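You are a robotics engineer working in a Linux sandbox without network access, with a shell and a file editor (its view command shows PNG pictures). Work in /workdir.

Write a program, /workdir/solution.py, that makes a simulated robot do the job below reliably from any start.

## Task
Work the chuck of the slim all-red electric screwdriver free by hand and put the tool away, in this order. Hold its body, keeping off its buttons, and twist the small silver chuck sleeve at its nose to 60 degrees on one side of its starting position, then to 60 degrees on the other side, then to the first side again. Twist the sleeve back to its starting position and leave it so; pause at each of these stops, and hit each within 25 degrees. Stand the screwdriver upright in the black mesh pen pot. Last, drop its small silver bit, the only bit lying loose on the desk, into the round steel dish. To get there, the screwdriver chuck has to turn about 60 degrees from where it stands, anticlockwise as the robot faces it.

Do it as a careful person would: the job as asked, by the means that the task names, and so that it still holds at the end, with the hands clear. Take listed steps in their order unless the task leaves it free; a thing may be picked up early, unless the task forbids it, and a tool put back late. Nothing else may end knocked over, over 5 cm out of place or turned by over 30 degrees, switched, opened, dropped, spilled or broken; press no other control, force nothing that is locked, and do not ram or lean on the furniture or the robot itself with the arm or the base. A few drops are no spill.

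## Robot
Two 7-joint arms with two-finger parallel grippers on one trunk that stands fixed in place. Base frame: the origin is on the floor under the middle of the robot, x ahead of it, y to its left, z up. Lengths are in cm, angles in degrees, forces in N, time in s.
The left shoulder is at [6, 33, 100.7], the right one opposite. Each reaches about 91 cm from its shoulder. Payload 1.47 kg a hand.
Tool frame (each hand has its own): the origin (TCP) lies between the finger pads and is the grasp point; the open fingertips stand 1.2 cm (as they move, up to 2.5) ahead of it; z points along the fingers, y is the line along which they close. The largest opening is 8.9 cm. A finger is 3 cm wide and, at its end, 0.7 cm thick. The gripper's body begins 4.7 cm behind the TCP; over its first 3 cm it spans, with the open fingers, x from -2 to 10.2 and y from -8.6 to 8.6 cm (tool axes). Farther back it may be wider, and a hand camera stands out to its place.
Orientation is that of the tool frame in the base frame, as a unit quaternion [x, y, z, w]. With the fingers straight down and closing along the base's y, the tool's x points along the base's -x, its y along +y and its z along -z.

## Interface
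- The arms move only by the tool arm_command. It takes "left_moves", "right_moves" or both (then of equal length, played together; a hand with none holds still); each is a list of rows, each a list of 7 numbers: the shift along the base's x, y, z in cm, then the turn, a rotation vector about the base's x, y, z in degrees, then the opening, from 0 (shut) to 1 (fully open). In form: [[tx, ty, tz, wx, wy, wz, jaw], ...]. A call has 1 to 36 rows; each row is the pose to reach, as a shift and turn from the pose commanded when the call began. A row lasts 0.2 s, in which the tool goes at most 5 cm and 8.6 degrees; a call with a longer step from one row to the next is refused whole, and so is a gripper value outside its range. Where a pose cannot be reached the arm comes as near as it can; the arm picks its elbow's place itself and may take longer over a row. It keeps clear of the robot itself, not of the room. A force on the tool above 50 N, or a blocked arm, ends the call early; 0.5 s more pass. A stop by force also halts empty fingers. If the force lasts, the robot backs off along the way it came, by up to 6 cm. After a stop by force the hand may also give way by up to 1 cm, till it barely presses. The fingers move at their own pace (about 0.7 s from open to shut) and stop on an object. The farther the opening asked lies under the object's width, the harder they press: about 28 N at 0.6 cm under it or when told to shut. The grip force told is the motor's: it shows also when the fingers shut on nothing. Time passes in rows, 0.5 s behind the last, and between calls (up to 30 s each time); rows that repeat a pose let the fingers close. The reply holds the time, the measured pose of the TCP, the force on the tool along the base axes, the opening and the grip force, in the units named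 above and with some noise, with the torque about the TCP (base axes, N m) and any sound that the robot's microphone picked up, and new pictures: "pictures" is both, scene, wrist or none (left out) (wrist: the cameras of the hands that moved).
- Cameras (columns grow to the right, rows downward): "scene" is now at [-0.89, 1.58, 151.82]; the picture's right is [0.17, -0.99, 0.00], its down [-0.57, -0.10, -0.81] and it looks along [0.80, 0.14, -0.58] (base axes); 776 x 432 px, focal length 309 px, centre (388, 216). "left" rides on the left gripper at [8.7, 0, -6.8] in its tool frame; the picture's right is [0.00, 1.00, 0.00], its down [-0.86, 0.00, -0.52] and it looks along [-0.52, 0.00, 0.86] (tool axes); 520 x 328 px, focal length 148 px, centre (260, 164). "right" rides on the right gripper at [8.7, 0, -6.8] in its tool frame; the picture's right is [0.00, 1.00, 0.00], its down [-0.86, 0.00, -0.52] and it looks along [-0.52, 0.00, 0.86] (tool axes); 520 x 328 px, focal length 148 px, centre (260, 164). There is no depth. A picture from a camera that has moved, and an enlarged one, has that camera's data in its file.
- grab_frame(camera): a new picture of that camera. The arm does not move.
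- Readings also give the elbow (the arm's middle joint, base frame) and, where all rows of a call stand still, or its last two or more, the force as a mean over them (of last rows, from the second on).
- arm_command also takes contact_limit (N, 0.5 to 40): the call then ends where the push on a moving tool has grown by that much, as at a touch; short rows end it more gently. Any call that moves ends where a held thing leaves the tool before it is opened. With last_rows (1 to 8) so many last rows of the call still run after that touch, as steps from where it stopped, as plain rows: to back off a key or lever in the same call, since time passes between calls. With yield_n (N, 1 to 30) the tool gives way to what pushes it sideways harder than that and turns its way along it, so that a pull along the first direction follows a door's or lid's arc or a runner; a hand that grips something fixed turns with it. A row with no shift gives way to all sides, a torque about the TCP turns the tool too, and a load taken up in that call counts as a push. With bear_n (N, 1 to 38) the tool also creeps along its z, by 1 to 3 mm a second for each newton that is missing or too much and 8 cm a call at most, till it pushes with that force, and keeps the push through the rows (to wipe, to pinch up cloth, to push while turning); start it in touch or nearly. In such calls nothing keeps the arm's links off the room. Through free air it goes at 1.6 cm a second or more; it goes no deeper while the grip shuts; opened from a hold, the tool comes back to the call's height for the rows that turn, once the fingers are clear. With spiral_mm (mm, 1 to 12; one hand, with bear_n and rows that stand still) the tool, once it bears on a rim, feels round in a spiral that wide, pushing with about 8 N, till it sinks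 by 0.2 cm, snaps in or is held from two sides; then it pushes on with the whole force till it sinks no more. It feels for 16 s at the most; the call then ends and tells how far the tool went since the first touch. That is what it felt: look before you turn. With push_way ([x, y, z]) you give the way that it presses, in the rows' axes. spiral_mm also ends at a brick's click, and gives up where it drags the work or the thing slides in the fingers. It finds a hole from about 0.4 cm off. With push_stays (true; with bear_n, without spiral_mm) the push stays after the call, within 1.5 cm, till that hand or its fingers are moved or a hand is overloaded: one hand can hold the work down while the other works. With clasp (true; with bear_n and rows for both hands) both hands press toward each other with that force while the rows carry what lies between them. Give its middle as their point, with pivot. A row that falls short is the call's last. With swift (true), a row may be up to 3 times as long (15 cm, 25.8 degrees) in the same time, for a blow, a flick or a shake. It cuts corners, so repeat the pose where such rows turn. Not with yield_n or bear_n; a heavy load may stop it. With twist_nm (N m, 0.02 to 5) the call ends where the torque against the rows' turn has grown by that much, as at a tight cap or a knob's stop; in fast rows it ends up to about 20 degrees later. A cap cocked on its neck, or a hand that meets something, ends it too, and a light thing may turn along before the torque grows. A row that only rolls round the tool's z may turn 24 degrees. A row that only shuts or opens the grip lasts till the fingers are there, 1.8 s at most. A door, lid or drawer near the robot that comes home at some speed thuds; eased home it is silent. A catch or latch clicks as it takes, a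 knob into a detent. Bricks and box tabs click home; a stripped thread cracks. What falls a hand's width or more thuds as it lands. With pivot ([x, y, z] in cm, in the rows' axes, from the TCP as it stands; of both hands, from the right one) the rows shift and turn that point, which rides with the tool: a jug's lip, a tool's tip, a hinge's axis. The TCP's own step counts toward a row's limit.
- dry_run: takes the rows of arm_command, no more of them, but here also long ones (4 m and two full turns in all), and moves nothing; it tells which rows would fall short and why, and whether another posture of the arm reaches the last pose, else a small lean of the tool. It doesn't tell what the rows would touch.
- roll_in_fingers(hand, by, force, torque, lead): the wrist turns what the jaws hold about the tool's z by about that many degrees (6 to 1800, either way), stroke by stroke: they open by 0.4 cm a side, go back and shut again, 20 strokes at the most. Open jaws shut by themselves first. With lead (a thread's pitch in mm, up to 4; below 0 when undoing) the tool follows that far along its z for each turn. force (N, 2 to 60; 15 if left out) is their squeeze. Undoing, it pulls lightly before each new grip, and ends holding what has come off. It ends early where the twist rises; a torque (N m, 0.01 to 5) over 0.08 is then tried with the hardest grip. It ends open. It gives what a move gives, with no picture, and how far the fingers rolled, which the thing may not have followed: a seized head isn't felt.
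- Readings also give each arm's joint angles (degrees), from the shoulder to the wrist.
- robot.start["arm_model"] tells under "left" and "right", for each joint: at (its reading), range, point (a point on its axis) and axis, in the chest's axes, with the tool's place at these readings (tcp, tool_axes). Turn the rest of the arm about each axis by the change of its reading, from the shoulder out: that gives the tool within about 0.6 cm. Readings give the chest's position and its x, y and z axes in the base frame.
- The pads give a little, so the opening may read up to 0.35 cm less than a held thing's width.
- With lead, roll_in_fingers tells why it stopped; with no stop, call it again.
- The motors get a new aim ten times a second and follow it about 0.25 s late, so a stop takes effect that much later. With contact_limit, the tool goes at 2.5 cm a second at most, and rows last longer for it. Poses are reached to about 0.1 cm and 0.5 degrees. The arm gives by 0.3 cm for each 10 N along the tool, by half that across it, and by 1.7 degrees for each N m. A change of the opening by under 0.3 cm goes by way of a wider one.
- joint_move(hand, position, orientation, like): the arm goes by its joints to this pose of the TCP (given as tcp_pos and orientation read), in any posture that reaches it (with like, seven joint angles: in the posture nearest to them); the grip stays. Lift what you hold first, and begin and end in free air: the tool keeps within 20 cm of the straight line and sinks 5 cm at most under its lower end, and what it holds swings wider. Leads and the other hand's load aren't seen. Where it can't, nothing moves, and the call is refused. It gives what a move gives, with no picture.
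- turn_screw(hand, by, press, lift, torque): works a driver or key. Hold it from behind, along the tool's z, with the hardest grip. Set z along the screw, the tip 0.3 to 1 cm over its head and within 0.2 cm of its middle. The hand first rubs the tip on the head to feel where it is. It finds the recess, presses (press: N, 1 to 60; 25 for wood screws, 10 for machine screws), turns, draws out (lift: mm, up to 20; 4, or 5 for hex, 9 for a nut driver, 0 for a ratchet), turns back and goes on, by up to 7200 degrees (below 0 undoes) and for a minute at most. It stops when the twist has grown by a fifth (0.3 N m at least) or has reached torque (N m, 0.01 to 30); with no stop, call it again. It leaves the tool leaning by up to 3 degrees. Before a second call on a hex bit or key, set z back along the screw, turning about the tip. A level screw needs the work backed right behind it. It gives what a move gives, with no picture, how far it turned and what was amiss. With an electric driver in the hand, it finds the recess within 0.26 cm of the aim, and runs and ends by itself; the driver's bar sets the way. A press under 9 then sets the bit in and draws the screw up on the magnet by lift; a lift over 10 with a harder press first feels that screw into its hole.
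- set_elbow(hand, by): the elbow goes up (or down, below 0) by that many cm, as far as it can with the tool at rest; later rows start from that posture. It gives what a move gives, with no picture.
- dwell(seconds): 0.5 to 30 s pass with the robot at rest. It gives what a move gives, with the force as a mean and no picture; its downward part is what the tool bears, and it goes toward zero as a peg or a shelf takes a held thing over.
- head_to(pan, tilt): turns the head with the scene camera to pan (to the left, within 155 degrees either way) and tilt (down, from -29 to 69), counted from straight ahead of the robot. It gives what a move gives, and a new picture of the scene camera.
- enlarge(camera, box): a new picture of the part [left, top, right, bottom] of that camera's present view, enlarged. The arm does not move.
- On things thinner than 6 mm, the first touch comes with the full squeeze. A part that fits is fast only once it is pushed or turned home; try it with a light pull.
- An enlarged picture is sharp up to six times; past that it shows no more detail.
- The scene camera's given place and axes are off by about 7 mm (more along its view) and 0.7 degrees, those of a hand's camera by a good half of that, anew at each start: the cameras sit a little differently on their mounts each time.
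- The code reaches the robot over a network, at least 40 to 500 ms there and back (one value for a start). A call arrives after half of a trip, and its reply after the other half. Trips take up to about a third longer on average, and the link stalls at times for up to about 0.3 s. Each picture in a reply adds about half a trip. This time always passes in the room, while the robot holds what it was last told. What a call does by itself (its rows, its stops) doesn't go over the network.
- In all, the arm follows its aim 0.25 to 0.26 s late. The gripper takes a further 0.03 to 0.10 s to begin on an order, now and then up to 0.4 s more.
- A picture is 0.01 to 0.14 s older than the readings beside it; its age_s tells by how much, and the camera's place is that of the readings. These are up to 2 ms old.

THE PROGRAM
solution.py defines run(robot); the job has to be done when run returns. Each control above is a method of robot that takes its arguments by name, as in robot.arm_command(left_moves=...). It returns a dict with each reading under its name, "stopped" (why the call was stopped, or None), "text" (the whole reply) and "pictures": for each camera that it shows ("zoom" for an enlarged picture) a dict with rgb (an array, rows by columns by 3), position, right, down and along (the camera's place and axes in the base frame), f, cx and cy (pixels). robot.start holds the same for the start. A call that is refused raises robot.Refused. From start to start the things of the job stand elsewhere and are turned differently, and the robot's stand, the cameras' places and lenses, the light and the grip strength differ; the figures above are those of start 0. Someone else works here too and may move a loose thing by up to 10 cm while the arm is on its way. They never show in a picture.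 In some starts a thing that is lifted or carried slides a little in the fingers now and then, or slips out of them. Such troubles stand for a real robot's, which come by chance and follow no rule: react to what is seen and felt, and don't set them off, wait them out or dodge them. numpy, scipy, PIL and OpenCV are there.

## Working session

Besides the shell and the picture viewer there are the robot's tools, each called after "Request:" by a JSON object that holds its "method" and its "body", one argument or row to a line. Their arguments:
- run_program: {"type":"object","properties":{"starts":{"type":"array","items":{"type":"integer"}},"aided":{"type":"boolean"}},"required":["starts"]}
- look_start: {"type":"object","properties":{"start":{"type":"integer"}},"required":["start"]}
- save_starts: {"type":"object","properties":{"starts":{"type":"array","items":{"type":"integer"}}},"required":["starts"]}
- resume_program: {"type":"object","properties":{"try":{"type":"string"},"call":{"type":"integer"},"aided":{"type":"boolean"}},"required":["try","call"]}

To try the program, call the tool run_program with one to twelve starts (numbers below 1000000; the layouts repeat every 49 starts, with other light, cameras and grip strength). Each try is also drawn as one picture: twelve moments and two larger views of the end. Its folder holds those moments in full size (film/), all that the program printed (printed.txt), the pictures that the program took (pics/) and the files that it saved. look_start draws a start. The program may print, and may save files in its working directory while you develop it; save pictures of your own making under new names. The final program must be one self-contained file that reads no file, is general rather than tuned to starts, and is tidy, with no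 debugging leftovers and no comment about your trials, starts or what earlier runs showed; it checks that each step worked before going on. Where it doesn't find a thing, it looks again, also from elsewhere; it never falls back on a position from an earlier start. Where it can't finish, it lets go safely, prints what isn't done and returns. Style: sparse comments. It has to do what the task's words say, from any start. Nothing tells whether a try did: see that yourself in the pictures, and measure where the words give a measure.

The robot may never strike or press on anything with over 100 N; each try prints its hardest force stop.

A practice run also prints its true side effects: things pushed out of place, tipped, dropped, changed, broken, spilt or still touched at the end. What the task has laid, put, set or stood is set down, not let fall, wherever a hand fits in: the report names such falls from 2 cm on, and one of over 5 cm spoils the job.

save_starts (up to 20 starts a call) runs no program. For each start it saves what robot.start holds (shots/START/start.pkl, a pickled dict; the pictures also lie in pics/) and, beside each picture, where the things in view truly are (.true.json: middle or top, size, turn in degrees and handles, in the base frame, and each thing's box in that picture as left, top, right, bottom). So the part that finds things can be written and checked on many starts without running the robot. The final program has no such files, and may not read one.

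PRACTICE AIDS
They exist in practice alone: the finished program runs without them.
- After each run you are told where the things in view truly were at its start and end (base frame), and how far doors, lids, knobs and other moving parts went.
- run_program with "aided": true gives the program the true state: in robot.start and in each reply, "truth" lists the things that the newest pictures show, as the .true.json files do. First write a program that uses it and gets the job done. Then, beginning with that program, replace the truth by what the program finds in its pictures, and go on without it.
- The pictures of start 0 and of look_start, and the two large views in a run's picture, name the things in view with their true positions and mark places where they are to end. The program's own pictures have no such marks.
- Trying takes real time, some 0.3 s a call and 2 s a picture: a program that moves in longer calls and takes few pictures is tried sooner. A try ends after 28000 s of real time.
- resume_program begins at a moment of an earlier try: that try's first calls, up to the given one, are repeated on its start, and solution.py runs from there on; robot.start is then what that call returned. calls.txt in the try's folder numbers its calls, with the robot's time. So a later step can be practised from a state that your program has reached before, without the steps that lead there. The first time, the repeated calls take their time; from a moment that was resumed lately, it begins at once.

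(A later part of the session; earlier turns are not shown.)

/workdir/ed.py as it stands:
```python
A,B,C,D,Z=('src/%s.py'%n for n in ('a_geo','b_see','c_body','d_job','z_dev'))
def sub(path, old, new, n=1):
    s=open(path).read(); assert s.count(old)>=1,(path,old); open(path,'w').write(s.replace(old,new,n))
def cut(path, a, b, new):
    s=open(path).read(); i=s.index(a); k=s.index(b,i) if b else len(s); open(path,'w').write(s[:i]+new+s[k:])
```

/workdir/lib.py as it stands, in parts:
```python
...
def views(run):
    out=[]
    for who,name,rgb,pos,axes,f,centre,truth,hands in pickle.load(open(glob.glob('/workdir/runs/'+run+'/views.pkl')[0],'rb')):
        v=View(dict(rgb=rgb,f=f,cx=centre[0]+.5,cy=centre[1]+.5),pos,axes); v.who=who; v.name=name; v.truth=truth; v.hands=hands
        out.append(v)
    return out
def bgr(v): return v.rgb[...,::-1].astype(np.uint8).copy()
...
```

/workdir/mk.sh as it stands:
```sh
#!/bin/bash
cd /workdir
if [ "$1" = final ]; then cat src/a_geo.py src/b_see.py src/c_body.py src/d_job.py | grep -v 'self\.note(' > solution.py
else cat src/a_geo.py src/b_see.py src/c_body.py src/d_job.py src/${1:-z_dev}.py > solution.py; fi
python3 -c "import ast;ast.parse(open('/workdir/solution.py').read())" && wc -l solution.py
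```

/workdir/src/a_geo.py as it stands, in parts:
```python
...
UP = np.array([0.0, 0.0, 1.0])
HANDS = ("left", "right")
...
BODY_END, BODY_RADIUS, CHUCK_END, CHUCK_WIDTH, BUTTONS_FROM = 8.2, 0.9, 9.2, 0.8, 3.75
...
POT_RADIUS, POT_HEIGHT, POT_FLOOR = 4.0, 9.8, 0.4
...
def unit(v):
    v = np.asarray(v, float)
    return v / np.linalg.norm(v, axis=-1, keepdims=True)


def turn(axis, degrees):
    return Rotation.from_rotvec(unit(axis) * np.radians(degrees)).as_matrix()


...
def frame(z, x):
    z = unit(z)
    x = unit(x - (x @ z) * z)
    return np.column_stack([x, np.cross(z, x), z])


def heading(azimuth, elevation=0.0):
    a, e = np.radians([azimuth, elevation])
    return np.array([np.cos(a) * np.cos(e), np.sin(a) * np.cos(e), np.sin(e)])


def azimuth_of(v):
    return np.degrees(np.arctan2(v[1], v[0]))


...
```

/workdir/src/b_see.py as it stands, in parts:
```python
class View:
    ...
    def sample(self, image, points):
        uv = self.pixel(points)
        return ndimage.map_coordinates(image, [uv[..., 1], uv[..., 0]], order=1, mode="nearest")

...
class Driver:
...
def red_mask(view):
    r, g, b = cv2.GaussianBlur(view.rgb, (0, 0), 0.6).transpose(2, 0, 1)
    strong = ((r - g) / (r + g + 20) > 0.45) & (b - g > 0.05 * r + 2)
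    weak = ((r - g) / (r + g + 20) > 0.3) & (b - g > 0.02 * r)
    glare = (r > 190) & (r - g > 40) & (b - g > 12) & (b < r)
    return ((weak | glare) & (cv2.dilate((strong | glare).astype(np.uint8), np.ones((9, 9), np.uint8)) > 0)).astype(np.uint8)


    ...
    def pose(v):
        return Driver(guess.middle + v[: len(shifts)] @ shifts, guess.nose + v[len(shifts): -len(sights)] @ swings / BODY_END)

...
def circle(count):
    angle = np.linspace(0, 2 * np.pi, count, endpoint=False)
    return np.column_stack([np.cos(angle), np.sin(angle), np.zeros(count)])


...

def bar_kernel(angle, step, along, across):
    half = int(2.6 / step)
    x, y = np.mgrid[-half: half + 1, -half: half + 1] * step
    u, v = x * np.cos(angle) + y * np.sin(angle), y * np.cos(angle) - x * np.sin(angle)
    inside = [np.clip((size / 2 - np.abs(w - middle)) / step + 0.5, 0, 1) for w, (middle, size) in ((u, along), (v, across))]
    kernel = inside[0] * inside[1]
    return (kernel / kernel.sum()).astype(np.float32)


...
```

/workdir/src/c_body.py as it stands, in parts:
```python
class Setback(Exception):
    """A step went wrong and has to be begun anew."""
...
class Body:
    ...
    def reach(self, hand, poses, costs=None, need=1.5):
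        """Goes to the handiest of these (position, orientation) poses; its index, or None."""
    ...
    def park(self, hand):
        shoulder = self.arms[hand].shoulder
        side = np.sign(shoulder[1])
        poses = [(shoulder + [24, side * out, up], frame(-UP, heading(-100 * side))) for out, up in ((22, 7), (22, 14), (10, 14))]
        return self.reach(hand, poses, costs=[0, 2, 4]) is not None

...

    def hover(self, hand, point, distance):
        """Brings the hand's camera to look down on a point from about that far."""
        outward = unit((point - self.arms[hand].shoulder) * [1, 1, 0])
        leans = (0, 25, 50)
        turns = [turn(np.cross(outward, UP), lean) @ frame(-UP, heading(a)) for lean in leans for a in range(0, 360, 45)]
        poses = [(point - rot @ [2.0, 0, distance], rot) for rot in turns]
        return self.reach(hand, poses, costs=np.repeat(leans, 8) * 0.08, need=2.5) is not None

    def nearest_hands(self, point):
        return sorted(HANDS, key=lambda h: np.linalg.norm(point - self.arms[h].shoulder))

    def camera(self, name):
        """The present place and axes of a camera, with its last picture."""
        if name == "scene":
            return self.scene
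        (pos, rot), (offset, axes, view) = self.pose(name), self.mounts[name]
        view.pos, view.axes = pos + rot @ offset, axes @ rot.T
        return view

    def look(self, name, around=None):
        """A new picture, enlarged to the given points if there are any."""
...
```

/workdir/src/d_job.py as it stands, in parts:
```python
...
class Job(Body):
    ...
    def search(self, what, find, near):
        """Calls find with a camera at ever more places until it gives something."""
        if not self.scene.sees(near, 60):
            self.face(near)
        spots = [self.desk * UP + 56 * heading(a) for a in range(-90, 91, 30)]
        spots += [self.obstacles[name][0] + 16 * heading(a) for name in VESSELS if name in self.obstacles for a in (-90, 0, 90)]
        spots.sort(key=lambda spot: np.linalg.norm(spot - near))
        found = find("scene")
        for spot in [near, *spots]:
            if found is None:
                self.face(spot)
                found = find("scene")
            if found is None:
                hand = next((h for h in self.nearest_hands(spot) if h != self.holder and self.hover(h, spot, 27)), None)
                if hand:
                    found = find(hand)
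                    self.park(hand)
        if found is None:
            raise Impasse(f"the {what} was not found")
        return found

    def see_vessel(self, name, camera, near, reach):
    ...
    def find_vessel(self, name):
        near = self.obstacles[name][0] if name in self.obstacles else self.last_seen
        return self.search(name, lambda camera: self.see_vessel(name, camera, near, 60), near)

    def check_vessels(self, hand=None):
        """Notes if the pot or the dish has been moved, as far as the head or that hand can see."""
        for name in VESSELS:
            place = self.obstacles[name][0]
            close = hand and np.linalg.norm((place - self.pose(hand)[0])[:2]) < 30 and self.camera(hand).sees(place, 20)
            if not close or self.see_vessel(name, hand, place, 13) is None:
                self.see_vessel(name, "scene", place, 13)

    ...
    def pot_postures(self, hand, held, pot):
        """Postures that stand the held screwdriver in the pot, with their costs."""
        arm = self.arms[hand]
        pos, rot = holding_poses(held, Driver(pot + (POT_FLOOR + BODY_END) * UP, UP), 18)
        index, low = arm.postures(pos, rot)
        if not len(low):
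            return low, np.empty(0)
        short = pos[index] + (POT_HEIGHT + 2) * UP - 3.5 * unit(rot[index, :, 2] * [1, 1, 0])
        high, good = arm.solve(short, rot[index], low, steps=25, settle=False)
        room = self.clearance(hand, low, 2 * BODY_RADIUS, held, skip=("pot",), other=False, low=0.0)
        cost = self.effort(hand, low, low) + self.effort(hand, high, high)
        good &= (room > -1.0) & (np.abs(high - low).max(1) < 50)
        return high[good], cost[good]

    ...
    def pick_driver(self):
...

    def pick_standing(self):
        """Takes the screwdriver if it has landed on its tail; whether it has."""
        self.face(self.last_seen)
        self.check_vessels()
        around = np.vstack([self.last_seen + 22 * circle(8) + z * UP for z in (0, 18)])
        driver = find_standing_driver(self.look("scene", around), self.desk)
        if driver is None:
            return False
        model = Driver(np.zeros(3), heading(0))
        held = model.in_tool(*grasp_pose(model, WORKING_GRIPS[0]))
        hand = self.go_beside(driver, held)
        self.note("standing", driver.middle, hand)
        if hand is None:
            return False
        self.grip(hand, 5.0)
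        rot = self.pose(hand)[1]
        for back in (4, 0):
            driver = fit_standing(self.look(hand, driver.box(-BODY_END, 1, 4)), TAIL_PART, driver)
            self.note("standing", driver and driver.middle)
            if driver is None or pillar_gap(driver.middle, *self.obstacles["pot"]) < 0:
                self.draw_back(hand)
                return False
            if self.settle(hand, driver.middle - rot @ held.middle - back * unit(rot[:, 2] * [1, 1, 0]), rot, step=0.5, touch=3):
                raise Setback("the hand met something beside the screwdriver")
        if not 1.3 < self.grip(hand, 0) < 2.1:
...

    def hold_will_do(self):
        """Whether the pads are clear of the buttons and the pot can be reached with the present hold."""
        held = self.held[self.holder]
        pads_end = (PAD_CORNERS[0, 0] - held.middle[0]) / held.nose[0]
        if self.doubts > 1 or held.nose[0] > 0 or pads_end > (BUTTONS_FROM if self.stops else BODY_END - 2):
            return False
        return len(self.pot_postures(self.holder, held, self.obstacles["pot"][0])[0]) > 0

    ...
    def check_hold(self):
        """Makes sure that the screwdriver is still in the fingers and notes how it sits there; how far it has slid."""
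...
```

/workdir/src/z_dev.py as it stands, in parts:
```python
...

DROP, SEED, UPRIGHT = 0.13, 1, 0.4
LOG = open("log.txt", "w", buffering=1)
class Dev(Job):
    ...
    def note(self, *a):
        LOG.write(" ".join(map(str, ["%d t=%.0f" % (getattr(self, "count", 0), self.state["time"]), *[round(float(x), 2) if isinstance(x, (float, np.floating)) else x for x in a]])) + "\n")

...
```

```bash
cd /workdir && sed -n 420,820p src/d_job.py
```

```text
        mine, radii, kinds = self.arms[holder].balls(q, self.width(holder))
        theirs, sizes, _ = self.arms[twister].balls(rolled.reshape(-1, 7), 3.0)
        plans = []
        for i in np.flatnonzero(room_q > 2):
            room = np.minimum(ball_gap(theirs, sizes, mine[i][None], radii).reshape(len(p), -1).min(1), room_p)
            cost = self.effort(twister, p) + self.effort(holder, q[i:i + 1]) + 0.6 * np.clip(4 - room, 0, None)
            plans += [(cost[k], q[i], back[k]) for k in np.argsort(cost) if good[k] and room[k] > 1.5][:1]
        return plans

    def go_to_station(self):
        """Holds the screwdriver nose up, low over bare desk, and brings the other hand over it."""
        holder, twister = self.holder, OTHER[self.holder]
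        spots = self.free_spots()
        room = self.grid.lookup(self.room, spots)
        pot, shoulder = self.obstacles["pot"][0], self.arms[twister].shoulder
        far = np.max([np.linalg.norm((spots - arm.shoulder)[:, :2], axis=1) for arm in self.arms.values()], 0)
        gap = np.min([pillar_gap(spots, *thing) for thing in self.obstacles.values()], 0)
        costs = (0.03 * np.linalg.norm(spots - pot, axis=1) + 0.03 * np.linalg.norm(spots - self.last_seen, axis=1)
                 + 0.3 * np.clip(12 - room, 0, None) + 0.2 * np.clip(12 - gap, 0, None) + 0.15 * np.clip(far - 64, 0, None))
        order = [k for k in np.argsort(costs) if room[k] > 2.5 and gap[k] > 4][:10]
        for lean in (0, 25, 45, 60):
            plans = []
            for k in order:
                nose = heading(azimuth_of(shoulder - spots[k]), 90 - lean)
                driver = Driver(spots[k] + (1 + BODY_RADIUS * np.sin(np.radians(lean))) * UP + BODY_END * nose, nose)
                plans += [(cost + costs[k], *postures) for cost, *postures in self.station_plans(driver)]
            for cost, q, back in sorted(plans, key=lambda plan: plan[0])[:4]:
                if self.carry(q):
                    self.note("station", lean, cost, q, back)
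                    if self.check_hold() > 1.0:
                        raise Setback("the screwdriver slid in the fingers")
                    self.grip(twister, 4.0)
                    if self.travel(twister, back):
                        return
        raise Setback("there is no place where both hands reach the screwdriver")

    def see_chuck(self, middle):
        """Measures the held screwdriver with both hands' cameras."""
        holder, twister, guess = self.holder, OTHER[self.holder], self.carried()
        sights = []
        for roll in (-45, 45):
            self.line(twister, chuck_point(guess) + 3.5 * guess.nose, frame(-guess.nose, turn(guess.nose, roll) @ middle), swing=8)
            sights.append((self.look(twister, guess.box(-3, CHUCK_END, 2.5)), WHOLE))
        sights.append((self.look(holder, guess.box(-BODY_END, 1, 2.5)), TAIL_PART))
        driver = fit_driver(sights, guess, np.eye(3), guess.across())
        if driver is None:
            raise Setback("the chuck doesn't show")
        self.held[holder] = driver.in_tool(*self.pose(holder))
        if driver.differs(guess) > 1.5:
            raise Setback("the screwdriver slid in the fingers")
        return driver

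    def twist_chuck(self):
        self.go_to_station()
        holder, twister = self.holder, OTHER[self.holder]
        middle = self.pose(twister)[1][:, 0]
        driver = self.see_chuck(middle)
        rot = frame(-driver.nose, turn(driver.nose, self.chuck_angle) @ middle)
        self.grip(twister, 2.2)
        self.settle(twister, chuck_point(driver) + 1.5 * driver.nose, rot, swing=8)
        if self.settle(twister, chuck_point(driver), rot, within=0.06, step=0.3, touch=3):
            raise Setback("the fingers met something beside the chuck")
        if not CHUCK_WIDTH - 0.45 < self.grip(twister, 0) < CHUCK_WIDTH + 0.2:
            raise Setback("the fingers missed the chuck")
        while self.stops:
            self.roll_to(self.stops[0])
            self.wait(2.0)
            self.stops.pop(0)
        self.grip(twister, 3.0)
        self.nudge(twister, 6 * driver.nose)
        self.park(twister)

    def roll_to(self, angle):
        twister = OTHER[self.holder]
        pos, before = self.pose(twister)
        axis, by = -before[:, 2], angle - self.chuck_angle
        count = int(abs(by) / 6) + 1
        rows = [[0.0] * 3 + (axis * by * (i + 1) / count).tolist() + [0.0] for i in range(count)]
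        reply = self.call("arm_command", **{twister + "_moves": rows})
        self.chuck_angle += turn_between(before, self.pose(twister)[1]) @ axis
        if reply["stopped"] or self.width(twister) < CHUCK_WIDTH - 0.45 or self.width(self.holder) < 1.2:
            raise Setback("the hold was lost while twisting")
        view = self.look(twister, self.carried().box(2, CHUCK_END, 2.5))
        if view.sample(red_mask(view), self.carried().at(np.linspace(2, BODY_END, 20))).sum() < 3:
            raise Setback("the screwdriver doesn't show at the twisting fingers")

    # Putting the screwdriver away

    def go_over_pot(self):
        """Carries the screwdriver to just short of the pot and finds its rim; where the pot stands."""
        hand = self.holder
        self.check_vessels()
        pot = self.obstacles["pot"][0]
        for _ in range(4):
            q, cost = self.pot_postures(hand, self.held[hand], pot)
            if not len(q) or not any(self.carry(q[k]) for k in np.argsort(cost + self.effort(hand, q))[:4]):
                raise Setback("the pot is out of reach")
            self.check_hold()
            seen = self.see_vessel("pot", hand, pot, 13)
            if seen is not None and np.linalg.norm(seen - pot) < 4:
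                return seen
            pot = self.find_vessel("pot") if seen is None else seen
        raise Setback("the pot doesn't show under the hand")

    def stand_in_pot(self):
        hand = self.holder
        pot = self.go_over_pot()
        for _ in range(3):
            held = self.held[hand]
            rot = frame(UP, self.pose(hand)[1][:, 1]) @ frame(held.nose, np.eye(3)[1]).T
            pos = pot + (POT_FLOOR + BODY_END) * UP + 1.2 * unit(rot[:, 2] * [1, 1, 0]) - rot @ held.middle
            self.line(hand, pos + (POT_HEIGHT + 0.7) * UP, rot, step=1.5)
            self.check_hold()
            before, pot = pot, self.see_vessel("pot", hand, pot, 3)
            if pot is None:
                raise Setback("the pot is no longer under the hand")
            if np.linalg.norm(pot - before) < 0.8 and held is self.held[hand]:
                break
        stopped = self.line(hand, pos + 1.0 * UP, rot, step=0.5, touch=4) or self.line(hand, pos - 0.8 * UP, rot, step=0.15, touch=3)
        self.note("lowered", stopped, self.pose(hand)[0] - pos, self.force(hand))
        if self.pose(hand)[0][2] > pos[2] + 1.2:
            self.line(hand, pos + (POT_HEIGHT + 4) * UP, rot, step=1.0)
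            raise Setback("the screwdriver met something on its way into the pot")
        self.grip(hand, 2.6)
        self.holder, self.held[hand] = None, None
        self.nudge(hand, 2 * UP - 7 * rot[:, 2], step=0.8)
        self.last_seen, self.was_upright = pot, True
        if not self.stands_in_pot(hand):
            raise Setback("the screwdriver doesn't stand in the pot")
        self.note_stowed()
        self.park(hand)

    def note_stowed(self):
        self.obstacles["screwdriver"] = (self.obstacles["pot"][0], 7.0, POT_FLOOR + BODY_END + CHUCK_END)

    def stands_in_pot(self, camera):
        """Whether red shows just above the pot's rim and again higher up."""
        pot = self.obstacles["pot"][0]
        view = self.look(camera, np.vstack([pot + 8 * circle(8) + z * UP for z in (5, 19)]))
        red = red_mask(view).astype(np.float32)
        for height, radius in ((POT_HEIGHT + 1, 3.6), (POT_HEIGHT + 4.5, 6.0)):
            disc = pot + height * UP + np.multiply.outer(np.linspace(0, radius, 12), circle(48))
            if (view.sample(red, disc) * view.sees(disc)).sum() < 3:
                return False
        return True

    def already_in_pot(self):
        """Whether the head and a hand both see the screwdriver in the pot, and neither sees it lying."""
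        pot = self.obstacles["pot"][0]
        self.face(pot)
        if self.see_driver("scene") or not self.stands_in_pot("scene"):
            return False
        self.note_stowed()
        hand = next((h for h in self.nearest_hands(pot) if self.hover(h, pot * [0.85, 0.85, 1], 27)), None)
        found = hand is None or not self.see_driver(hand) and self.stands_in_pot(hand)
        if hand:
            self.park(hand)
        if not found:
            del self.obstacles["screwdriver"]
        return found

    def work_screwdriver(self):
        if self.holder is None and self.was_upright and not self.pick_standing() and not self.stops and self.already_in_pot():
            return
        for _ in range(3):
            if self.holder is None:
                self.pick_driver()
            if self.hold_will_do():
                break
            self.lay_down()
        else:
            raise Setback("there is no hold on the screwdriver that reaches the pot")
        if self.stops:
            self.twist_chuck()
        self.stand_in_pot()

    # The bit

    def see_bit(self, camera, reaches=(16, 70)):
        """The bit lying on the desk, as its middle and direction, or None."""
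        near = self.last_seen if self.bit_place is None else self.bit_place
        by_bare_desk = ndimage.distance_transform_edt(self.room < 2) * self.grid.step < 7
        for reach in reaches[self.bit_place is None:]:
            grid = Grid.around(near, reach, 0.1 if reach < 30 else 0.16)
            view = self.look(camera, near + 1.2 * reach * circle(8) if reach < 30 else None)
            points = grid.points(self.desk)
            allowed = self.grid.lookup(by_bare_desk.astype(np.float32), points) > 0.5
            for foot, radius, height in (self.obstacles[name] for name in VESSELS):
                for share in np.linspace(0, 1, 4):
                    passing = points + share * height / (view.pos[2] - self.desk) * (view.pos - points)
                    allowed &= np.linalg.norm((passing - foot)[..., :2], axis=-1) > radius - 1.7 + share
            for score, point, _ in find_bits(view, grid, self.desk, allowed, 6):
                found = score > 0.06 and measure_bit(self.look(camera, point + 5 * circle(8)), point, self.desk, 1.5)
                if found:
                    self.bit_place = found[0]
                    return found
        return None

    def dish_poses(self):
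        """Poses with the fingers down, over the dish's floor."""
        dish = self.obstacles["dish"][0]
        spots = np.vstack([dish, dish + 2.0 * unit(-dish * [1, 1, 0])]) + (DISH_HEIGHT + 5.5) * UP
        return [(spot, frame(-UP, heading(a))) for spot in spots for a in range(0, 360, 30)]

    def go_over_bit(self, point, way):
        """Brings a hand over the bit that reaches the dish as well; which one."""
        rots = np.array([frame(-UP, sign * np.cross(UP, way)) for sign in (1, -1)])
        pos = np.tile([*point[:2], self.desk + tip_length(BIT_OPENING)], (2, 1))
        behind_dish = np.clip(10 - np.linalg.norm((pos + 5 * rots[:, :, 0] - self.obstacles["dish"][0])[:, :2], axis=1), 0, None)
        plans = []
        for hand, arm in self.arms.items():
            index, low = arm.postures(pos, rots)
            if len(low):
                high, good = arm.solve(pos[index] + 10 * UP, rots[index], low, steps=25, settle=False)
                room = self.clearance(hand, low, BIT_OPENING, other=False, low=-1.5)
                to_dish = len(arm.postures(*zip(*self.dish_poses()))[1])
                cost = self.effort(hand, low) + 2 * np.clip(1.5 - room, 0, None) + behind_dish[index] + (0 if to_dish else 20)
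                plans += [(c, hand, q) for c, q in zip(cost[good], high[good])]
        for _, hand, q in sorted(plans, key=lambda plan: plan[0]):
            self.park(OTHER[hand])
            if self.travel(hand, q):
                return hand
        raise Impasse("the bit is out of reach")

    def pick_bit(self):
        self.check_vessels()
        bit = self.search("bit", self.see_bit, self.last_seen if self.bit_place is None else self.bit_place)
        for _ in range(5):
            hand = self.go_over_bit(*bit)
            self.grip(hand, FULL_OPENING)
            before, bit = bit, self.see_bit(hand, (14,))
            if bit is None:
                break
            self.check_vessels(hand)
            if np.linalg.norm(bit[0] - before[0]) < 4 and abs(bit[1] @ before[1]) > 0.9 and self.close_on_bit(hand, *bit):
                return
        raise Setback("the bit could not be taken")

    def close_on_bit(self, hand, point, way):
        """Takes the bit by its two ends; it is too low for a firm hold on its sides."""
        across = np.cross(UP, way)
        rot = frame(-UP, across * np.sign(across @ self.pose(hand)[1][:, 0]))
        tips = np.array([*point[:2], self.desk + tip_length(BIT_OPENING)])
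        self.grip(hand, BIT_OPENING)
        aside = self.way_past_dish(tips, rot)
        self.note("aside", aside)
        self.line(hand, tips + aside + 9 * UP, rot)
        touched = self.settle(hand, tips + aside + 0.8 * UP, rot, within=0.15, step=0.5, touch=4)
        if aside.any() and not touched:
            touched = self.settle(hand, tips + 0.8 * UP, rot, within=0.15, step=0.25, touch=15)
        touched = touched or self.line(hand, tips - 0.8 * UP, rot, step=0.15, touch=3)
        if touched and self.pose(hand)[0][2] < tips[2] + 0.3:
            self.nudge(hand, 0.06 * UP)
            self.grip(hand, BIT_LENGTH - BIT_SQUEEZE)
            self.note("bit shut", self.pose(hand)[0] - tips, self.width(hand), self.force(hand))
            if self.holds_bit(hand):
                self.bit_hand = hand
                self.nudge(hand, 7 * UP, step=1.5)
                self.check_bit()
                return True
            self.grip(hand, BIT_OPENING)
        self.nudge(hand, 9 * UP)
        return False

    def way_past_dish(self, pos, rot):
        """How far aside the hand has to come down to miss the dish's rim; from there it eases the dish off the bit."""
        dish, balls = self.obstacles["dish"], hand_balls(BIT_OPENING)
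        shifts = np.outer(np.arange(0, 7, 0.5), unit((pos - dish[0]) * [1, 1, 0]))
        gaps = (pillar_gap(pos + shifts[:, None] + balls[:, :3] @ rot.T, *dish) - balls[:, 3]).min(1)
        return shifts[np.argmax(np.minimum(gaps, 0.2))]

    def holds_bit(self, hand):
        return abs(self.width(hand) - BIT_LENGTH) < 0.3

    def check_bit(self):
        if not self.holds_bit(self.bit_hand):
            raise Setback("the bit slipped out")

    def lower_bit(self, level):
        """Sets the held bit down on a level under the hand."""
        hand = self.bit_hand
        floor = np.array([*self.pose(hand)[0][:2], level + tip_length(BIT_LENGTH)])
        touched = self.line(hand, floor + 0.8 * UP, step=0.5, touch=4) or self.line(hand, floor - 0.6 * UP, step=0.15, touch=3)
        self.note("dish touch", touched, self.pose(hand)[0] - floor, self.width(hand))
        self.check_bit()
        if self.pose(hand)[0][2] > floor[2] + 0.7:
            self.nudge(hand, 6 * UP)
            raise Setback("the bit met something on its way down")
        self.nudge(hand, 0.1 * UP)
        self.grip(hand, BIT_OPENING)
        self.bit_hand, self.bit_moved = None, True
        self.nudge(hand, 8 * UP, step=1.5)

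    def shows_in_dish(self, hand):
        dish = self.obstacles["dish"][0] + DISH_FLOOR * UP
        return measure_bit(self.look(hand, dish + DISH_RADIUS * circle(12)), dish, dish[2], DISH_RADIUS - 1.8, on_steel=True) is not None

    def bit_in_dish(self):
        """Looks into the dish from two heights."""
        for distance in (14, 20):
            dish = self.obstacles["dish"][0]
            hand = next((h for h in self.nearest_hands(dish) if self.hover(h, dish, distance)), None)
            if hand:
                self.grip(hand, FULL_OPENING)
                found = self.see_vessel("dish", hand, dish, 13) is not None and self.shows_in_dish(hand)
                self.park(hand)
                if found:
                    return True
        return False

    def stow_bit(self):
        if self.bit_hand is None:
            if self.bit_moved:
                self.face(self.bit_place)
                if not self.see_bit("scene") and self.bit_in_dish():
                    return
            self.pick_bit()
        hand = self.bit_hand
        for _ in range(4):
            if self.reach(hand, self.dish_poses(), costs=np.repeat([0, 2], 12)) is None:
                raise Setback("the dish is out of reach")
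            dish = self.see_vessel("dish", hand, self.obstacles["dish"][0], 13)
            self.check_bit()
            if dish is None:
                self.find_vessel("dish")
            elif np.linalg.norm((dish - self.pose(hand)[0])[:2]) < 2.7:
                break
        else:
            raise Setback("the dish doesn't show under the hand")
        self.lower_bit(self.desk + DISH_FLOOR)
        if not self.shows_in_dish(hand):
            raise Setback("the bit doesn't show in the dish")
        self.park(hand)

    # Setbacks

    def recover(self):
        """Notes what has been lost and draws the empty hands back from the work."""
        self.wait(1.0)
        self.doubts += 1
        if self.holder and self.width(self.holder) < 1.2:
            self.last_seen, self.was_upright = np.array([*self.carried().middle[:2], self.desk]), self.carried().nose[2] > 0.6
            self.held[self.holder], self.holder = None, None
        if self.bit_hand and not self.holds_bit(self.bit_hand):
            self.bit_place = np.array([*self.pose(self.bit_hand)[0][:2], self.desk])
            self.bit_hand, self.bit_moved = None, True
        empty = [hand for hand in HANDS if hand not in (self.holder, self.bit_hand)]
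        for hand in empty:
            if self.width(hand) < 3:
                self.grip(hand, GRASP_OPENING)
        for hand in empty:
            self.draw_back(hand)

    def let_go(self):
        """Sets down what is still held."""
        if self.holder:
            self.lay_down()
        if self.bit_hand:
            spots = self.free_spots()
            spots = spots[self.room_at(spots) > 4]
            spots = spots[np.argsort(np.linalg.norm(spots - self.pose(self.bit_hand)[0], axis=1))[:6]]
            self.reach(self.bit_hand, [(spot + 9 * UP, frame(-UP, heading(a))) for spot in spots for a in range(0, 360, 90)])
            self.lower_bit(self.desk)
        for hand in HANDS:
            self.park(hand)

    def attempt(self, step, tries):
        troubles, self.unrest = [], 0
        while len(troubles) < tries:
            try:
                if troubles:
                    self.recover()
                step()
                return True
            except Exception as trouble:
                print(f"Setback: {trouble}.")
                self.note("SETBACK", trouble if isinstance(trouble, Setback) else "Error " + traceback.format_exc()[-600:], [(h, round(self.width(h), 2), self.pose(h)[0]) for h in HANDS])
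                self.unrest = min(troubles.count(str(trouble)), 3)
                troubles.append(str(trouble))
                if isinstance(trouble, Impasse) and self.unrest > 1:
                    break
        return False

    def carry_out(self):
        steps = ((self.prepare, 2), (self.survey, 2), (self.work_screwdriver, 15), (self.stow_bit, 10))
        if all(self.attempt(*step) for step in steps):
            print("The chuck is worked free, the screwdriver stands in the pot and the bit lies in the dish.")
            return
        self.attempt(self.recover, 1)
        self.attempt(self.let_go, 3)
        left = ["twist the chuck"] * bool(self.stops) + ["stand the screwdriver in the pot"] * ("screwdriver" not in self.obstacles)
        print("Not done: " + ", ".join(left + ["drop the bit into the dish"]) + ".")


def run(robot):
    Job(robot).carry_out()
```

```bash
cd /workdir && cp -r src src_bak2 && cat > /tmp/e1.py <<'EOF'
exec(open('ed.py').read())
cut(C, '    def hover(self', '    def nearest_hands', '''    def hover(self, hand, point, height):
        """Brings the hand's camera that high over a point."""
        offset, axes, _ = self.mounts[hand]
        outward = unit((point - self.arms[hand].shoulder) * [1, 1, 0])
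        turns = [turn(np.cross(outward, UP), lean) @ frame(-UP, heading(azimuth_of(outward) + a))
                 for lean in (0, 20, 40, 60) for a in range(0, 360, 30)]
        poses = [(point + height * UP - rot @ offset, rot) for rot in turns if (rot @ axes[2])[2] < -0.8]
        return self.reach(hand, poses, costs=[4 * (rot @ axes[2])[2] + 2 * rot[2, 2] for _, rot in poses], need=2.5) is not None

    def hover_either(self, point, height, busy=None):
        """Brings the nearer hand's camera over a point, else the other's; which one, or None."""
        hands = sorted(HANDS, key=lambda h: np.linalg.norm(point - self.arms[h].shoulder))
        return next((hand for hand in hands if hand != busy and self.hover(hand, point, height)), None)

''')
cut(C, '    def nearest_hands', '    def camera(self', '')
sub(D, '''hand = next((h for h in self.nearest_hands(spot) if h != self.holder and self.hover(h, spot, 27)), None)''', '''hand = self.hover_either(spot, 34, busy=self.holder)''')
sub(D, '''        for distance in (14, 20):
            dish = self.obstacles["dish"][0]
            hand = next((h for h in self.nearest_hands(dish) if self.hover(h, dish, distance)), None)
''', '''        for height in (21, 27):
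            dish = self.obstacles["dish"][0]
            hand = self.hover_either(dish, height)
''')
cut(D, '''        self.last_seen, self.was_upright = pot, True
        if not self.stands_in_pot(hand):''', '''        for _ in range(3):
            if self.holder is None:
                self.pick_driver()''', '''        self.last_seen, self.was_upright = pot, True
        if not self.stands_in_pot():
            raise Setback("the screwdriver doesn't stand in the pot")

    def stands_in_pot(self):
        """Whether red shows inside the pot from straight above."""
        found = False
        for shift in (0, 2.5, -2.5, 0):
            pot = self.obstacles["pot"][0]
            self.obstacles["screwdriver"] = (pot, 7.0, POT_FLOOR + BODY_END + CHUCK_END)
            hand = self.hover_either(pot + [shift, 0, 0], 34)
            if hand is None:
                continue
            pot = self.see_vessel("pot", hand, pot, 13)
            if pot is not None:
                found = shows_in_pot(self.look(hand, pot + 9 * circle(8)), pot)
            self.note("in pot", hand, pot, found)
            self.park(hand)
            if found:
                return True
            if pot is None:
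                self.find_vessel("pot")
        del self.obstacles["screwdriver"]
        return False

    def work_screwdriver(self):
        if self.holder is None and self.was_upright:
            if not self.stops and self.stands_in_pot():
                return
            self.pick_standing()
''')
sub(B, '''def bar_kernel(''', '''def shows_in_pot(view, pot):
    """Whether there is red on lines of sight that run down inside the pot."""
    floor = (pot + np.multiply.outer(np.linspace(0.3, POT_RADIUS - 0.6, 12), circle(48))).reshape(-1, 3)
    high = floor + (BODY_END + CHUCK_END) / (view.pos[2] - pot[2]) * (view.pos - floor)
    inside = np.linalg.norm((high - pot)[:, :2], axis=1) < POT_RADIUS - 0.6
    return view.sample(red_mask(view).astype(np.float32), floor[inside]).sum() > 8


def bar_kernel(''')
sub(D, '''        hand = self.holder
        self.check_vessels()
        pot = self.obstacles["pot"][0]
        for _ in range(4):''', '''        hand = self.holder
        self.check_hold()
        self.check_vessels()
        pot = self.obstacles["pot"][0]
        for _ in range(4):''')
sub(D, '(POT_HEIGHT + 2) * UP - 3.5', '(POT_HEIGHT + 3) * UP - 3.5')
sub(D, '''        rot = self.pose(hand)[1]
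        for back in (4, 0):''', '''        self.check_vessels(hand)
        rot = self.pose(hand)[1]
        for back in (4, 0):''')
sub(Z, 'DROP, SEED, UPRIGHT = 0.13, 1, 0.4', 'DROP, SEED, UPRIGHT = 0, 1, 0')
EOF
python3 /tmp/e1.py && ./mk.sh && grep -n "nearest_hands\|note_stowed\|already_in_pot" src/[a-d]*.py; cat sm.sh; cat lib.py
```

```text
1761 solution.py
#!/bin/bash
# summary of the newest batch
cd /workdir; n=${1:-$(ls runs | tail -1 | cut -c1-3)}
for d in runs/${n}_*; do echo "== $d"; grep -hE "STOPPED|REFUSED|SETBACK|HOLD|Error|${2:-zzzz}" $d/log.txt | cut -c1-${3:-190}; grep -h rolled $d/log.txt | awk '{printf "%s ",$6} END {print ""}'; done
import pickle,glob,time,sys
exec(''.join(open('/workdir/src/%s.py'%n).read() for n in ('a_geo','b_see','c_body','d_job')))
from mont import mont
np.set_printoptions(precision=2,suppress=True,linewidth=200)
def views(run):
    out=[]
    for who,name,rgb,pos,axes,f,centre,truth,hands in pickle.load(open(glob.glob('/workdir/runs/'+run+'/views.pkl')[0],'rb')):
        v=View(dict(rgb=rgb,f=f,cx=centre[0]+.5,cy=centre[1]+.5),pos,axes); v.who=who; v.name=name; v.truth=truth; v.hands=hands
        out.append(v)
    return out
def bgr(v): return v.rgb[...,::-1].astype(np.uint8).copy()
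def true_driver(v):
    return Driver(v.truth['red electric screwdriver']['centre'],v.truth['screwdriver chuck']['axis'])
def draw(im,v,d,col=(0,255,0)):
    cv2.polylines(im,[np.round(hull_of(v.pixel(d.surface(d.across())))*8).astype(np.int32)],True,col,1,cv2.LINE_AA,3); return im
def load_job(run):
    j=Job.__new__(Job); j.__dict__.update(pickle.load(open(glob.glob('/workdir/runs/'+run+'/job.pkl')[0],'rb')))
    j.note=print
    def conv(x):
        if isinstance(x,tuple) and x and isinstance(x[0],str) and x[0]=='OBJ':
            o=globals()[x[1]].__new__(globals()[x[1]]); o.__dict__.update(x[2]); return o
        if isinstance(x,dict): return {k:conv(v) for k,v in x.items()}
        if isinstance(x,tuple): return tuple(conv(v) for v in x)
        return x
    j.__dict__.update(conv(j.__dict__)); return j
```

```bash
cd /workdir && cat > /tmp/e2.py <<'EOF'
exec(open('ed.py').read())
sub(D, 'for shift in (0, 2.5, -2.5, 0):', 'for shift in (0, 2, -2):')
sub(D, '"""Takes the screwdriver if it has landed on its tail; whether it has."""', '"""Takes the screwdriver if it has landed on its tail."""')
s=open(D).read(); i=s.index('    def pick_standing'); k=s.index('    def hold_will_do')
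body=s[i:k].replace('return False','return').replace('        self.check_hold()\n        return True\n','        self.check_hold()\n')
open(D,'w').write(s[:i]+body+s[k:])
EOF
python3 /tmp/e2.py && ./mk.sh
```

```text
1760 solution.py
```

Request:
{"method": "run_program", "body": {
  "starts": [43,44,45,46,48,2],
  "aided": true
}}

```text
start 43: the program ran to its end; ended at 2839 s after 1576 calls; force stops 0; side effects: none; picture: runs/030_start43/film.png
truly, at the start (base frame, cm): red electric screwdriver middle [59.0, -10.9, 75.9], turned 146.0 degrees; pen pot top [59.5, -28.4, 75.4], turned 52.0 degrees; dish top [60.3, 48.0, 76.4], turned -135.0 degrees; pen pot middle [59.5, -28.4, 79.9], turned 52.0 degrees; marker pen middle [77.5, -26.0, 75.9], turned -84.0 degrees; steel parts dish middle [60.3, 48.0, 77.1], turned -135.0 degrees
truly, at the end (base frame, cm): red electric screwdriver middle [60.4, -28.4, 83.6], turned -99.0 degrees; screwdriver chuck middle [60.4, -28.4, 92.3], turned to -0.1 degrees (shut 0.0, open 360.0); pen pot top [59.5, -28.4, 75.4], turned 51.0 degrees; screwdriver tighten button middle [60.2, -29.3, 89.6], slid to -0.0 (shut 0.0, open 0.1); screwdriver loosen button middle [60.2, -29.3, 88.0], slid to -0.0 (shut 0.0, open 0.1)
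truly, parts that move: screwdriver chuck turns from 0 (shut) to 360 (open) degrees: 0 at the start, -59.7 to 60.2 on the way, -0.1 at the end; screwdriver tighten button slides from 0 (shut) to 1 (open) mm: -0 at the start, -0 to -0 on the way, -0 at the end; screwdriver loosen button slides from 0 (shut) to 1 (open) mm: -0 at the start, -0 to -0 on the way, -0 at the end; keyboard second shift key slides from 0 (shut) to 3 (open) mm: -0 at the start, -0 to -0 on the way, -0 at the end; keyboard enter key slides from 0 (shut) to 3 (open) mm: -0 at the start, -0 to -0 on the way, -0 at the end; mouse menu button slides from 0 (shut) to 1 (open) mm: -0 at the start, -0 to -0 on the way, -0 at the end; mouse wheel turns from 0 (shut) to 360 (open) degrees: 0 at the start, 0 to 0 on the way, 0 at the end; mouse main button slides from 0 (shut) to 1 (open) mm: -0 at the start, -0 to -0 on the way, -0 at the end
Setback: the screwdriver doesn't stand in the pot.
Setback: the screwdriver could not be taken.
Setback: the screwdriver could not be taken.
Setback: the screwdriver could not be taken.
Setback: the screwdriver could not be taken.
Setback: the screwdriver could not be taken.
Setback: the screwdriver could not be taken.
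Setback: the screwdriver could not be taken.
Setback: the screwdriver was not found.
Setback: the screwdriver could not be taken.
Setback: the screwdriver could not be taken.
Setback: the screwdriver could not be taken.
Setback: the screwdriver could not be taken.
Setback: the screwdriver could not be taken.
Setback: the screwdriver could not be taken.
Not done: stand the screwdriver in the pot, drop the bit into the dish.

start 44: the program ran to its end; ended at 1810 s after 1380 calls; force stops 0; side effects: none; picture: runs/030_start44/film.png
truly, at the start (base frame, cm): red electric screwdriver middle [66.9, -5.7, 75.9], turned 115.0 degrees; pen pot top [58.8, -23.3, 75.4], turned 91.0 degrees; dish top [59.3, 43.6, 76.4], turned 67.0 degrees; pen pot middle [58.8, -23.3, 79.9], turned 91.0 degrees; steel parts dish middle [59.3, 43.6, 77.1], turned 67.0 degrees
truly, at the end (base frame, cm): red electric screwdriver middle [58.8, -24.3, 83.6], turned -83.0 degrees; screwdriver chuck middle [58.8, -24.3, 92.3], turned to 0.2 degrees (shut 0.0, open 360.0); pen pot top [58.8, -23.3, 75.4], turned 91.0 degrees; steel parts dish middle [59.3, 43.6, 77.1], turned 67.0 degrees
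truly, parts that move: screwdriver chuck turns from 0 (shut) to 360 (open) degrees: 0 at the start, -60.2 to 60.2 on the way, 0.2 at the end; keyboard right arrow key slides from 0 (shut) to 3 (open) mm: -0 at the start, -0 to -0 on the way, -0 at the end; keyboard space key slides from 0 (shut) to 3 (open) mm: -0 at the start, -0 to -0 on the way, -0 at the end; keyboard second shift key slides from 0 (shut) to 3 (open) mm: -0 at the start, -0 to -0 on the way, -0 at the end; keyboard up arrow key slides from 0 (shut) to 3 (open) mm: -0 at the start, -0 to -0 on the way, -0 at the end; keyboard page down key slides from 0 (shut) to 3 (open) mm: -0 at the start, -0 to -0 on the way, -0 at the end; keyboard enter key slides from 0 (shut) to 3 (open) mm: -0 at the start, -0 to -0 on the way, -0 at the end; keyboard page up key slides from 0 (shut) to 3 (open) mm: -0 at the start, -0 to -0 on the way, -0 at the end
Setback: the screwdriver doesn't stand in the pot.
Setback: the screwdriver could not be taken.
Setback: the screwdriver could not be taken.
Setback: the screwdriver could not be taken.
Setback: the screwdriver could not be taken.
Setback: the screwdriver could not be taken.
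Setback: the screwdriver could not be taken.
Setback: the screwdriver could not be taken.
Setback: the screwdriver could not be taken.
Setback: the screwdriver could not be taken.
Setback: the screwdriver could not be taken.
Setback: the screwdriver could not be taken.
Setback: the screwdriver could not be taken.
Setback: the screwdriver could not be taken.
Setback: the screwdriver could not be taken.
Not done: stand the screwdriver in the pot, drop the bit into the dish.

start 45: the program ran to its end; ended at 633 s after 467 calls; force stops 0; side effects: none; picture: runs/030_start45/film.png
truly, at the start (base frame, cm): red electric screwdriver middle [52.6, 0.5, 75.9], turned 102.0 degrees; pen pot top [54.9, -16.3, 75.4], turned 125.0 degrees; dish top [54.4, 28.6, 76.4], turned 54.0 degrees; steel parts dish middle [54.4, 28.6, 77.1], turned 54.0 degrees; pen pot middle [54.9, -16.3, 79.9], turned 125.0 degrees; drive adapter cable middle [70.7, 33.3, 75.5]
truly, at the end (base frame, cm): red electric screwdriver middle [54.7, -16.6, 83.6], turned 126.0 degrees; screwdriver chuck middle [54.7, -16.6, 92.3], turned to 0.2 degrees (shut 0.0, open 360.0); pen pot top [54.8, -16.0, 75.4], turned 126.0 degrees
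truly, parts that move: screwdriver chuck turns from 0 (shut) to 360 (open) degrees: 0 at the start, -60 to 60.1 on the way, 0.2 at the end; keyboard space key slides from 0 (shut) to 3 (open) mm: -0 at the start, -0 to -0 on the way, -0 at the end; keyboard second alt key slides from 0 (shut) to 3 (open) mm: -0 at the start, -0 to -0 on the way, -0 at the end; keyboard alt key slides from 0 (shut) to 3 (open) mm: -0 at the start, -0 to -0 on the way, -0 at the end; keyboard sys key slides from 0 (shut) to 3 (open) mm: -0 at the start, -0 to -0 on the way, -0 at the end; keyboard control key slides from 0 (shut) to 3 (open) mm: -0 at the start, -0 to -0 on the way, -0 at the end; keyboard right arrow key slides from 0 (shut) to 3 (open) mm: -0 at the start, -0 to -0 on the way, -0 at the end; keyboard second shift key slides from 0 (shut) to 3 (open) mm: -0 at the start, -0 to -0 on the way, -0 at the end
Setback: the screwdriver doesn't stand in the pot.
Setback: the screwdriver was not found.
Setback: the screwdriver was not found.
Setback: the screwdriver was not found.
Not done: stand the screwdriver in the pot, drop the bit into the dish.

start 46: the program ran to its end; ended at 1997 s after 1335 calls; force stops 0; side effects: none; picture: runs/030_start46/film.png
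truly, at the start (base frame, cm): red electric screwdriver middle [61.3, 9.6, 75.9], turned -149.0 degrees; pen pot top [64.1, -11.6, 75.4], turned -97.0 degrees; dish top [67.2, 47.1, 76.4], turned 102.0 degrees; pen pot middle [64.1, -11.6, 79.9], turned -97.0 degrees
truly, at the end (base frame, cm): red electric screwdriver middle [65.2, -13.0, 83.6], turned -54.0 degrees; screwdriver chuck middle [65.2, -13.0, 92.3], turned to -0.1 degrees (shut 0.0, open 360.0); pen pot top [64.1, -11.5, 75.4], turned -97.0 degrees; dish top [67.2, 47.1, 76.4], turned 102.0 degrees
truly, parts that move: screwdriver chuck turns from 0 (shut) to 360 (open) degrees: 0 at the start, -60.6 to 60 on the way, -0.1 at the end; screwdriver tighten button slides from 0 (shut) to 1 (open) mm: -0 at the start, -0 to -0 on the way, -0 at the end; screwdriver loosen button slides from 0 (shut) to 1 (open) mm: -0 at the start, -0 to -0 on the way, -0 at the end; keyboard second shift key slides from 0 (shut) to 3 (open) mm: -0 at the start, -0 to -0 on the way, -0 at the end; keyboard enter key slides from 0 (shut) to 3 (open) mm: -0 at the start, -0 to -0 on the way, -0 at the end; keyboard backspace key slides from 0 (shut) to 3 (open) mm: -0 at the start, -0 to -0 on the way, -0 at the end; keyboard space key slides from 0 (shut) to 3 (open) mm: -0 at the start, -0 to -0 on the way, -0 at the end; keyboard right arrow key slides from 0 (shut) to 3 (open) mm: -0 at the start, -0 to -0 on the way, -0 at the end
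Setback: the screwdriver doesn't stand in the pot.
Setback: the screwdriver could not be taken.
Setback: the screwdriver could not be taken.
Setback: the screwdriver could not be taken.
Setback: the screwdriver could not be taken.
Setback: the screwdriver could not be taken.
Setback: the screwdriver could not be taken.
Setback: the screwdriver could not be taken.
Setback: the screwdriver could not be taken.
Setback: the screwdriver could not be taken.
Setback: the screwdriver could not be taken.
Setback: the screwdriver could not be taken.
Setback: the screwdriver could not be taken.
Setback: the screwdriver could not be taken.
Setback: the screwdriver could not be taken.
Not done: stand the screwdriver in the pot, drop the bit into the dish.

start 48: the program ran to its end; ended at 2346 s after 1499 calls; force stops 0; side effects: none; picture: runs/030_start48/film.png
truly, at the start (base frame, cm): red electric screwdriver middle [58.7, -4.0, 75.9], turned -109.0 degrees; pen pot top [66.5, -20.5, 75.4], turned -90.0 degrees; dish top [60.4, 39.7, 76.4], turned 96.0 degrees; pen pot middle [66.5, -20.5, 79.9], turned -90.0 degrees; steel parts dish middle [60.4, 39.7, 77.1], turned 96.0 degrees
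truly, at the end (base frame, cm): red electric screwdriver middle [67.3, -20.9, 83.6], turned -102.0 degrees; screwdriver chuck middle [67.3, -20.9, 92.3], turned to 0.2 degrees (shut 0.0, open 360.0); pen pot top [66.5, -20.5, 75.4], turned -90.0 degrees; dish top [60.4, 39.7, 76.4], turned 96.0 degrees
truly, parts that move: screwdriver chuck turns from 0 (shut) to 360 (open) degrees: 0 at the start, -59.9 to 60.4 on the way, 0.2 at the end; screwdriver tighten button slides from 0 (shut) to 1 (open) mm: -0 at the start, -0 to -0 on the way, -0 at the end; screwdriver loosen button slides from 0 (shut) to 1 (open) mm: -0 at the start, -0 to -0 on the way, -0 at the end; keyboard second shift key slides from 0 (shut) to 3 (open) mm: -0 at the start, -0 to -0 on the way, -0 at the end; keyboard enter key slides from 0 (shut) to 3 (open) mm: -0 at the start, -0 to -0 on the way, -0 at the end; mouse menu button slides from 0 (shut) to 1 (open) mm: -0 at the start, -0 to -0 on the way, -0 at the end; keyboard right arrow key slides from 0 (shut) to 3 (open) mm: -0 at the start, -0 to -0 on the way, -0 at the end; mouse wheel turns from 0 (shut) to 360 (open) degrees: 0 at the start, 0 to 0 on the way, 0 at the end
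Setback: the screwdriver doesn't stand in the pot.
Setback: the screwdriver could not be taken.
Setback: the screwdriver could not be taken.
Setback: the screwdriver could not be taken.
Setback: the screwdriver could not be taken.
Setback: the screwdriver could not be taken.
Setback: the screwdriver could not be taken.
Setback: the screwdriver could not be taken.
Setback: the screwdriver could not be taken.
Setback: the screwdriver could not be taken.
Setback: the screwdriver could not be taken.
Setback: the screwdriver could not be taken.
Setback: the screwdriver could not be taken.
Setback: the screwdriver could not be taken.
Setback: the screwdriver could not be taken.
Not done: stand the screwdriver in the pot, drop the bit into the dish.

start 2: the program ran to its end; ended at 1580 s after 1200 calls; force stops 0; side effects: none; picture: runs/030_start2/film.png
truly, at the start (base frame, cm): red electric screwdriver middle [60.1, -4.2, 75.9], turned 170.0 degrees; pen pot top [62.1, -27.5, 75.4], turned -93.0 degrees; dish top [53.4, 36.1, 76.4], turned -74.0 degrees; pen pot middle [62.1, -27.5, 79.9], turned -93.0 degrees; steel parts dish middle [53.4, 36.1, 77.1], turned -74.0 degrees; marker pen middle [77.5, -26.0, 75.9], turned -84.0 degrees
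truly, at the end (base frame, cm): red electric screwdriver middle [62.2, -27.7, 83.6], turned -19.0 degrees; screwdriver chuck middle [62.2, -27.7, 92.3], turned to -0.3 degrees (shut 0.0, open 360.0); pen pot top [62.0, -27.4, 75.4], turned -93.0 degrees; dish top [53.4, 36.1, 76.4], turned -74.0 degrees; steel parts dish middle [53.4, 36.1, 77.1], turned -74.0 degrees
truly, parts that move: screwdriver chuck turns from 0 (shut) to 360 (open) degrees: 0 at the start, -60.4 to 59.9 on the way, -0.3 at the end; screwdriver tighten button slides from 0 (shut) to 1 (open) mm: -0 at the start, -0 to -0 on the way, -0 at the end; screwdriver loosen button slides from 0 (shut) to 1 (open) mm: -0 at the start, -0 to -0 on the way, -0 at the end; keyboard right arrow key slides from 0 (shut) to 3 (open) mm: -0 at the start, -0 to -0 on the way, -0 at the end; keyboard second shift key slides from 0 (shut) to 3 (open) mm: -0 at the start, -0 to -0 on the way, -0 at the end; keyboard enter key slides from 0 (shut) to 3 (open) mm: -0 at the start, -0 to -0 on the way, -0 at the end; keyboard backslash key slides from 0 (shut) to 3 (open) mm: -0 at the start, -0 to -0 on the way, -0 at the end; mouse menu button slides from 0 (shut) to 1 (open) mm: -0 at the start, -0 to -0 on the way, -0 at the end
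Setback: the screwdriver doesn't stand in the pot.
Setback: the screwdriver could not be taken.
Setback: the screwdriver could not be taken.
Setback: the screwdriver could not be taken.
Setback: the screwdriver could not be taken.
Setback: the screwdriver could not be taken.
Setback: the screwdriver could not be taken.
Setback: the screwdriver could not be taken.
Setback: the screwdriver could not be taken.
Setback: the screwdriver could not be taken.
Setback: the screwdriver could not be taken.
Setback: the screwdriver could not be taken.
Setback: the screwdriver could not be taken.
Setback: the screwdriver could not be taken.
Setback: the screwdriver could not be taken.
Not done: stand the screwdriver in the pot, drop the bit into the dish.
```

```bash
cd /workdir && grep -h "in pot" runs/030_*/log.txt | head -20; cat mont.py; cat > /tmp/v.py <<'EOF'
exec(open('/workdir/lib.py').read())
ims=[]
for r in ('030_start45',):
    vs=views(r)
    for v in vs:
        if 'stands_in_pot' in v.who[-1] and len(ims)<6:
            im=bgr(v); m=red_mask(v); im2=im.copy(); im2[m>0]=(0,255,0); ims+= [im,im2]
            print(v.pos, v.rgb.shape, m.sum())
cv2.imwrite('m.png', np.vstack([np.hstack([cv2.resize(i,(520,328)) for i in ims[k:k+2]]) for k in range(0,len(ims),2)]))
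EOF
python3 /tmp/v.py
```

```text
99 t=123 in pot right None False
104 t=131 in pot right None False
109 t=138 in pot right None False
120 t=152 in pot right None False
125 t=159 in pot right None False
130 t=167 in pot right None False
193 t=249 in pot right None False
198 t=257 in pot right None False
203 t=265 in pot right None False
282 t=366 in pot right None False
287 t=374 in pot right None False
292 t=382 in pot right None False
357 t=464 in pot right None False
362 t=471 in pot right None False
367 t=478 in pot right None False
429 t=560 in pot right None False
434 t=566 in pot right None False
439 t=573 in pot right None False
501 t=658 in pot right None False
506 t=667 in pot right None False
import sys,cv2,numpy as np
def mont(files,out,cols=3,scale=1.0,labels=None):
    ims=[cv2.imread(f) if isinstance(f,str) else f for f in files]
    ims=[cv2.resize(i,None,fx=scale,fy=scale,interpolation=cv2.INTER_AREA if scale<1 else cv2.INTER_CUBIC) for i in ims]
    h=max(i.shape[0] for i in ims); w=max(i.shape[1] for i in ims)
    rows=(len(ims)+cols-1)//cols
    M=np.zeros((rows*h,cols*w,3),np.uint8)
    for k,i in enumerate(ims):
        r,c=divmod(k,cols); M[r*h:r*h+i.shape[0],c*w:c*w+i.shape[1]]=i
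        lab=labels[k] if labels else (files[k][-28:] if isinstance(files[k],str) else str(k))
        cv2.putText(M,str(lab),(c*w+3,r*h+14),cv2.FONT_HERSHEY_SIMPLEX,0.45,(0,255,255),1,cv2.LINE_AA)
    cv2.imwrite(out,M)
if __name__=='__main__':
    mont(sys.argv[4:],sys.argv[1],int(sys.argv[2]),float(sys.argv[3]))Traceback (most recent call last):
  File "/tmp/v.py", line 9, in <module>
    cv2.imwrite('m.png', np.vstack([np.hstack([cv2.resize(i,(520,328)) for i in ims[k:k+2]]) for k in range(0,len(ims),2)]))
                         ~~~~~~~~~^^^^^^^^^^^^^^^^^^^^^^^^^^^^^^^^^^^^^^^^^^^^^^^^^^^^^^^^^^^^^^^^^^^^^^^^^^^^^^^^^^^^^^^^^
    return _nx.concatenate(arrs, 0, dtype=dtype, casting=casting)
           ~~~~~~~~~~~~~~~^^^^^^^^^^^^^^^^^^^^^^^^^^^^^^^^^^^^^^^
ValueError: need at least one array to concatenate
```

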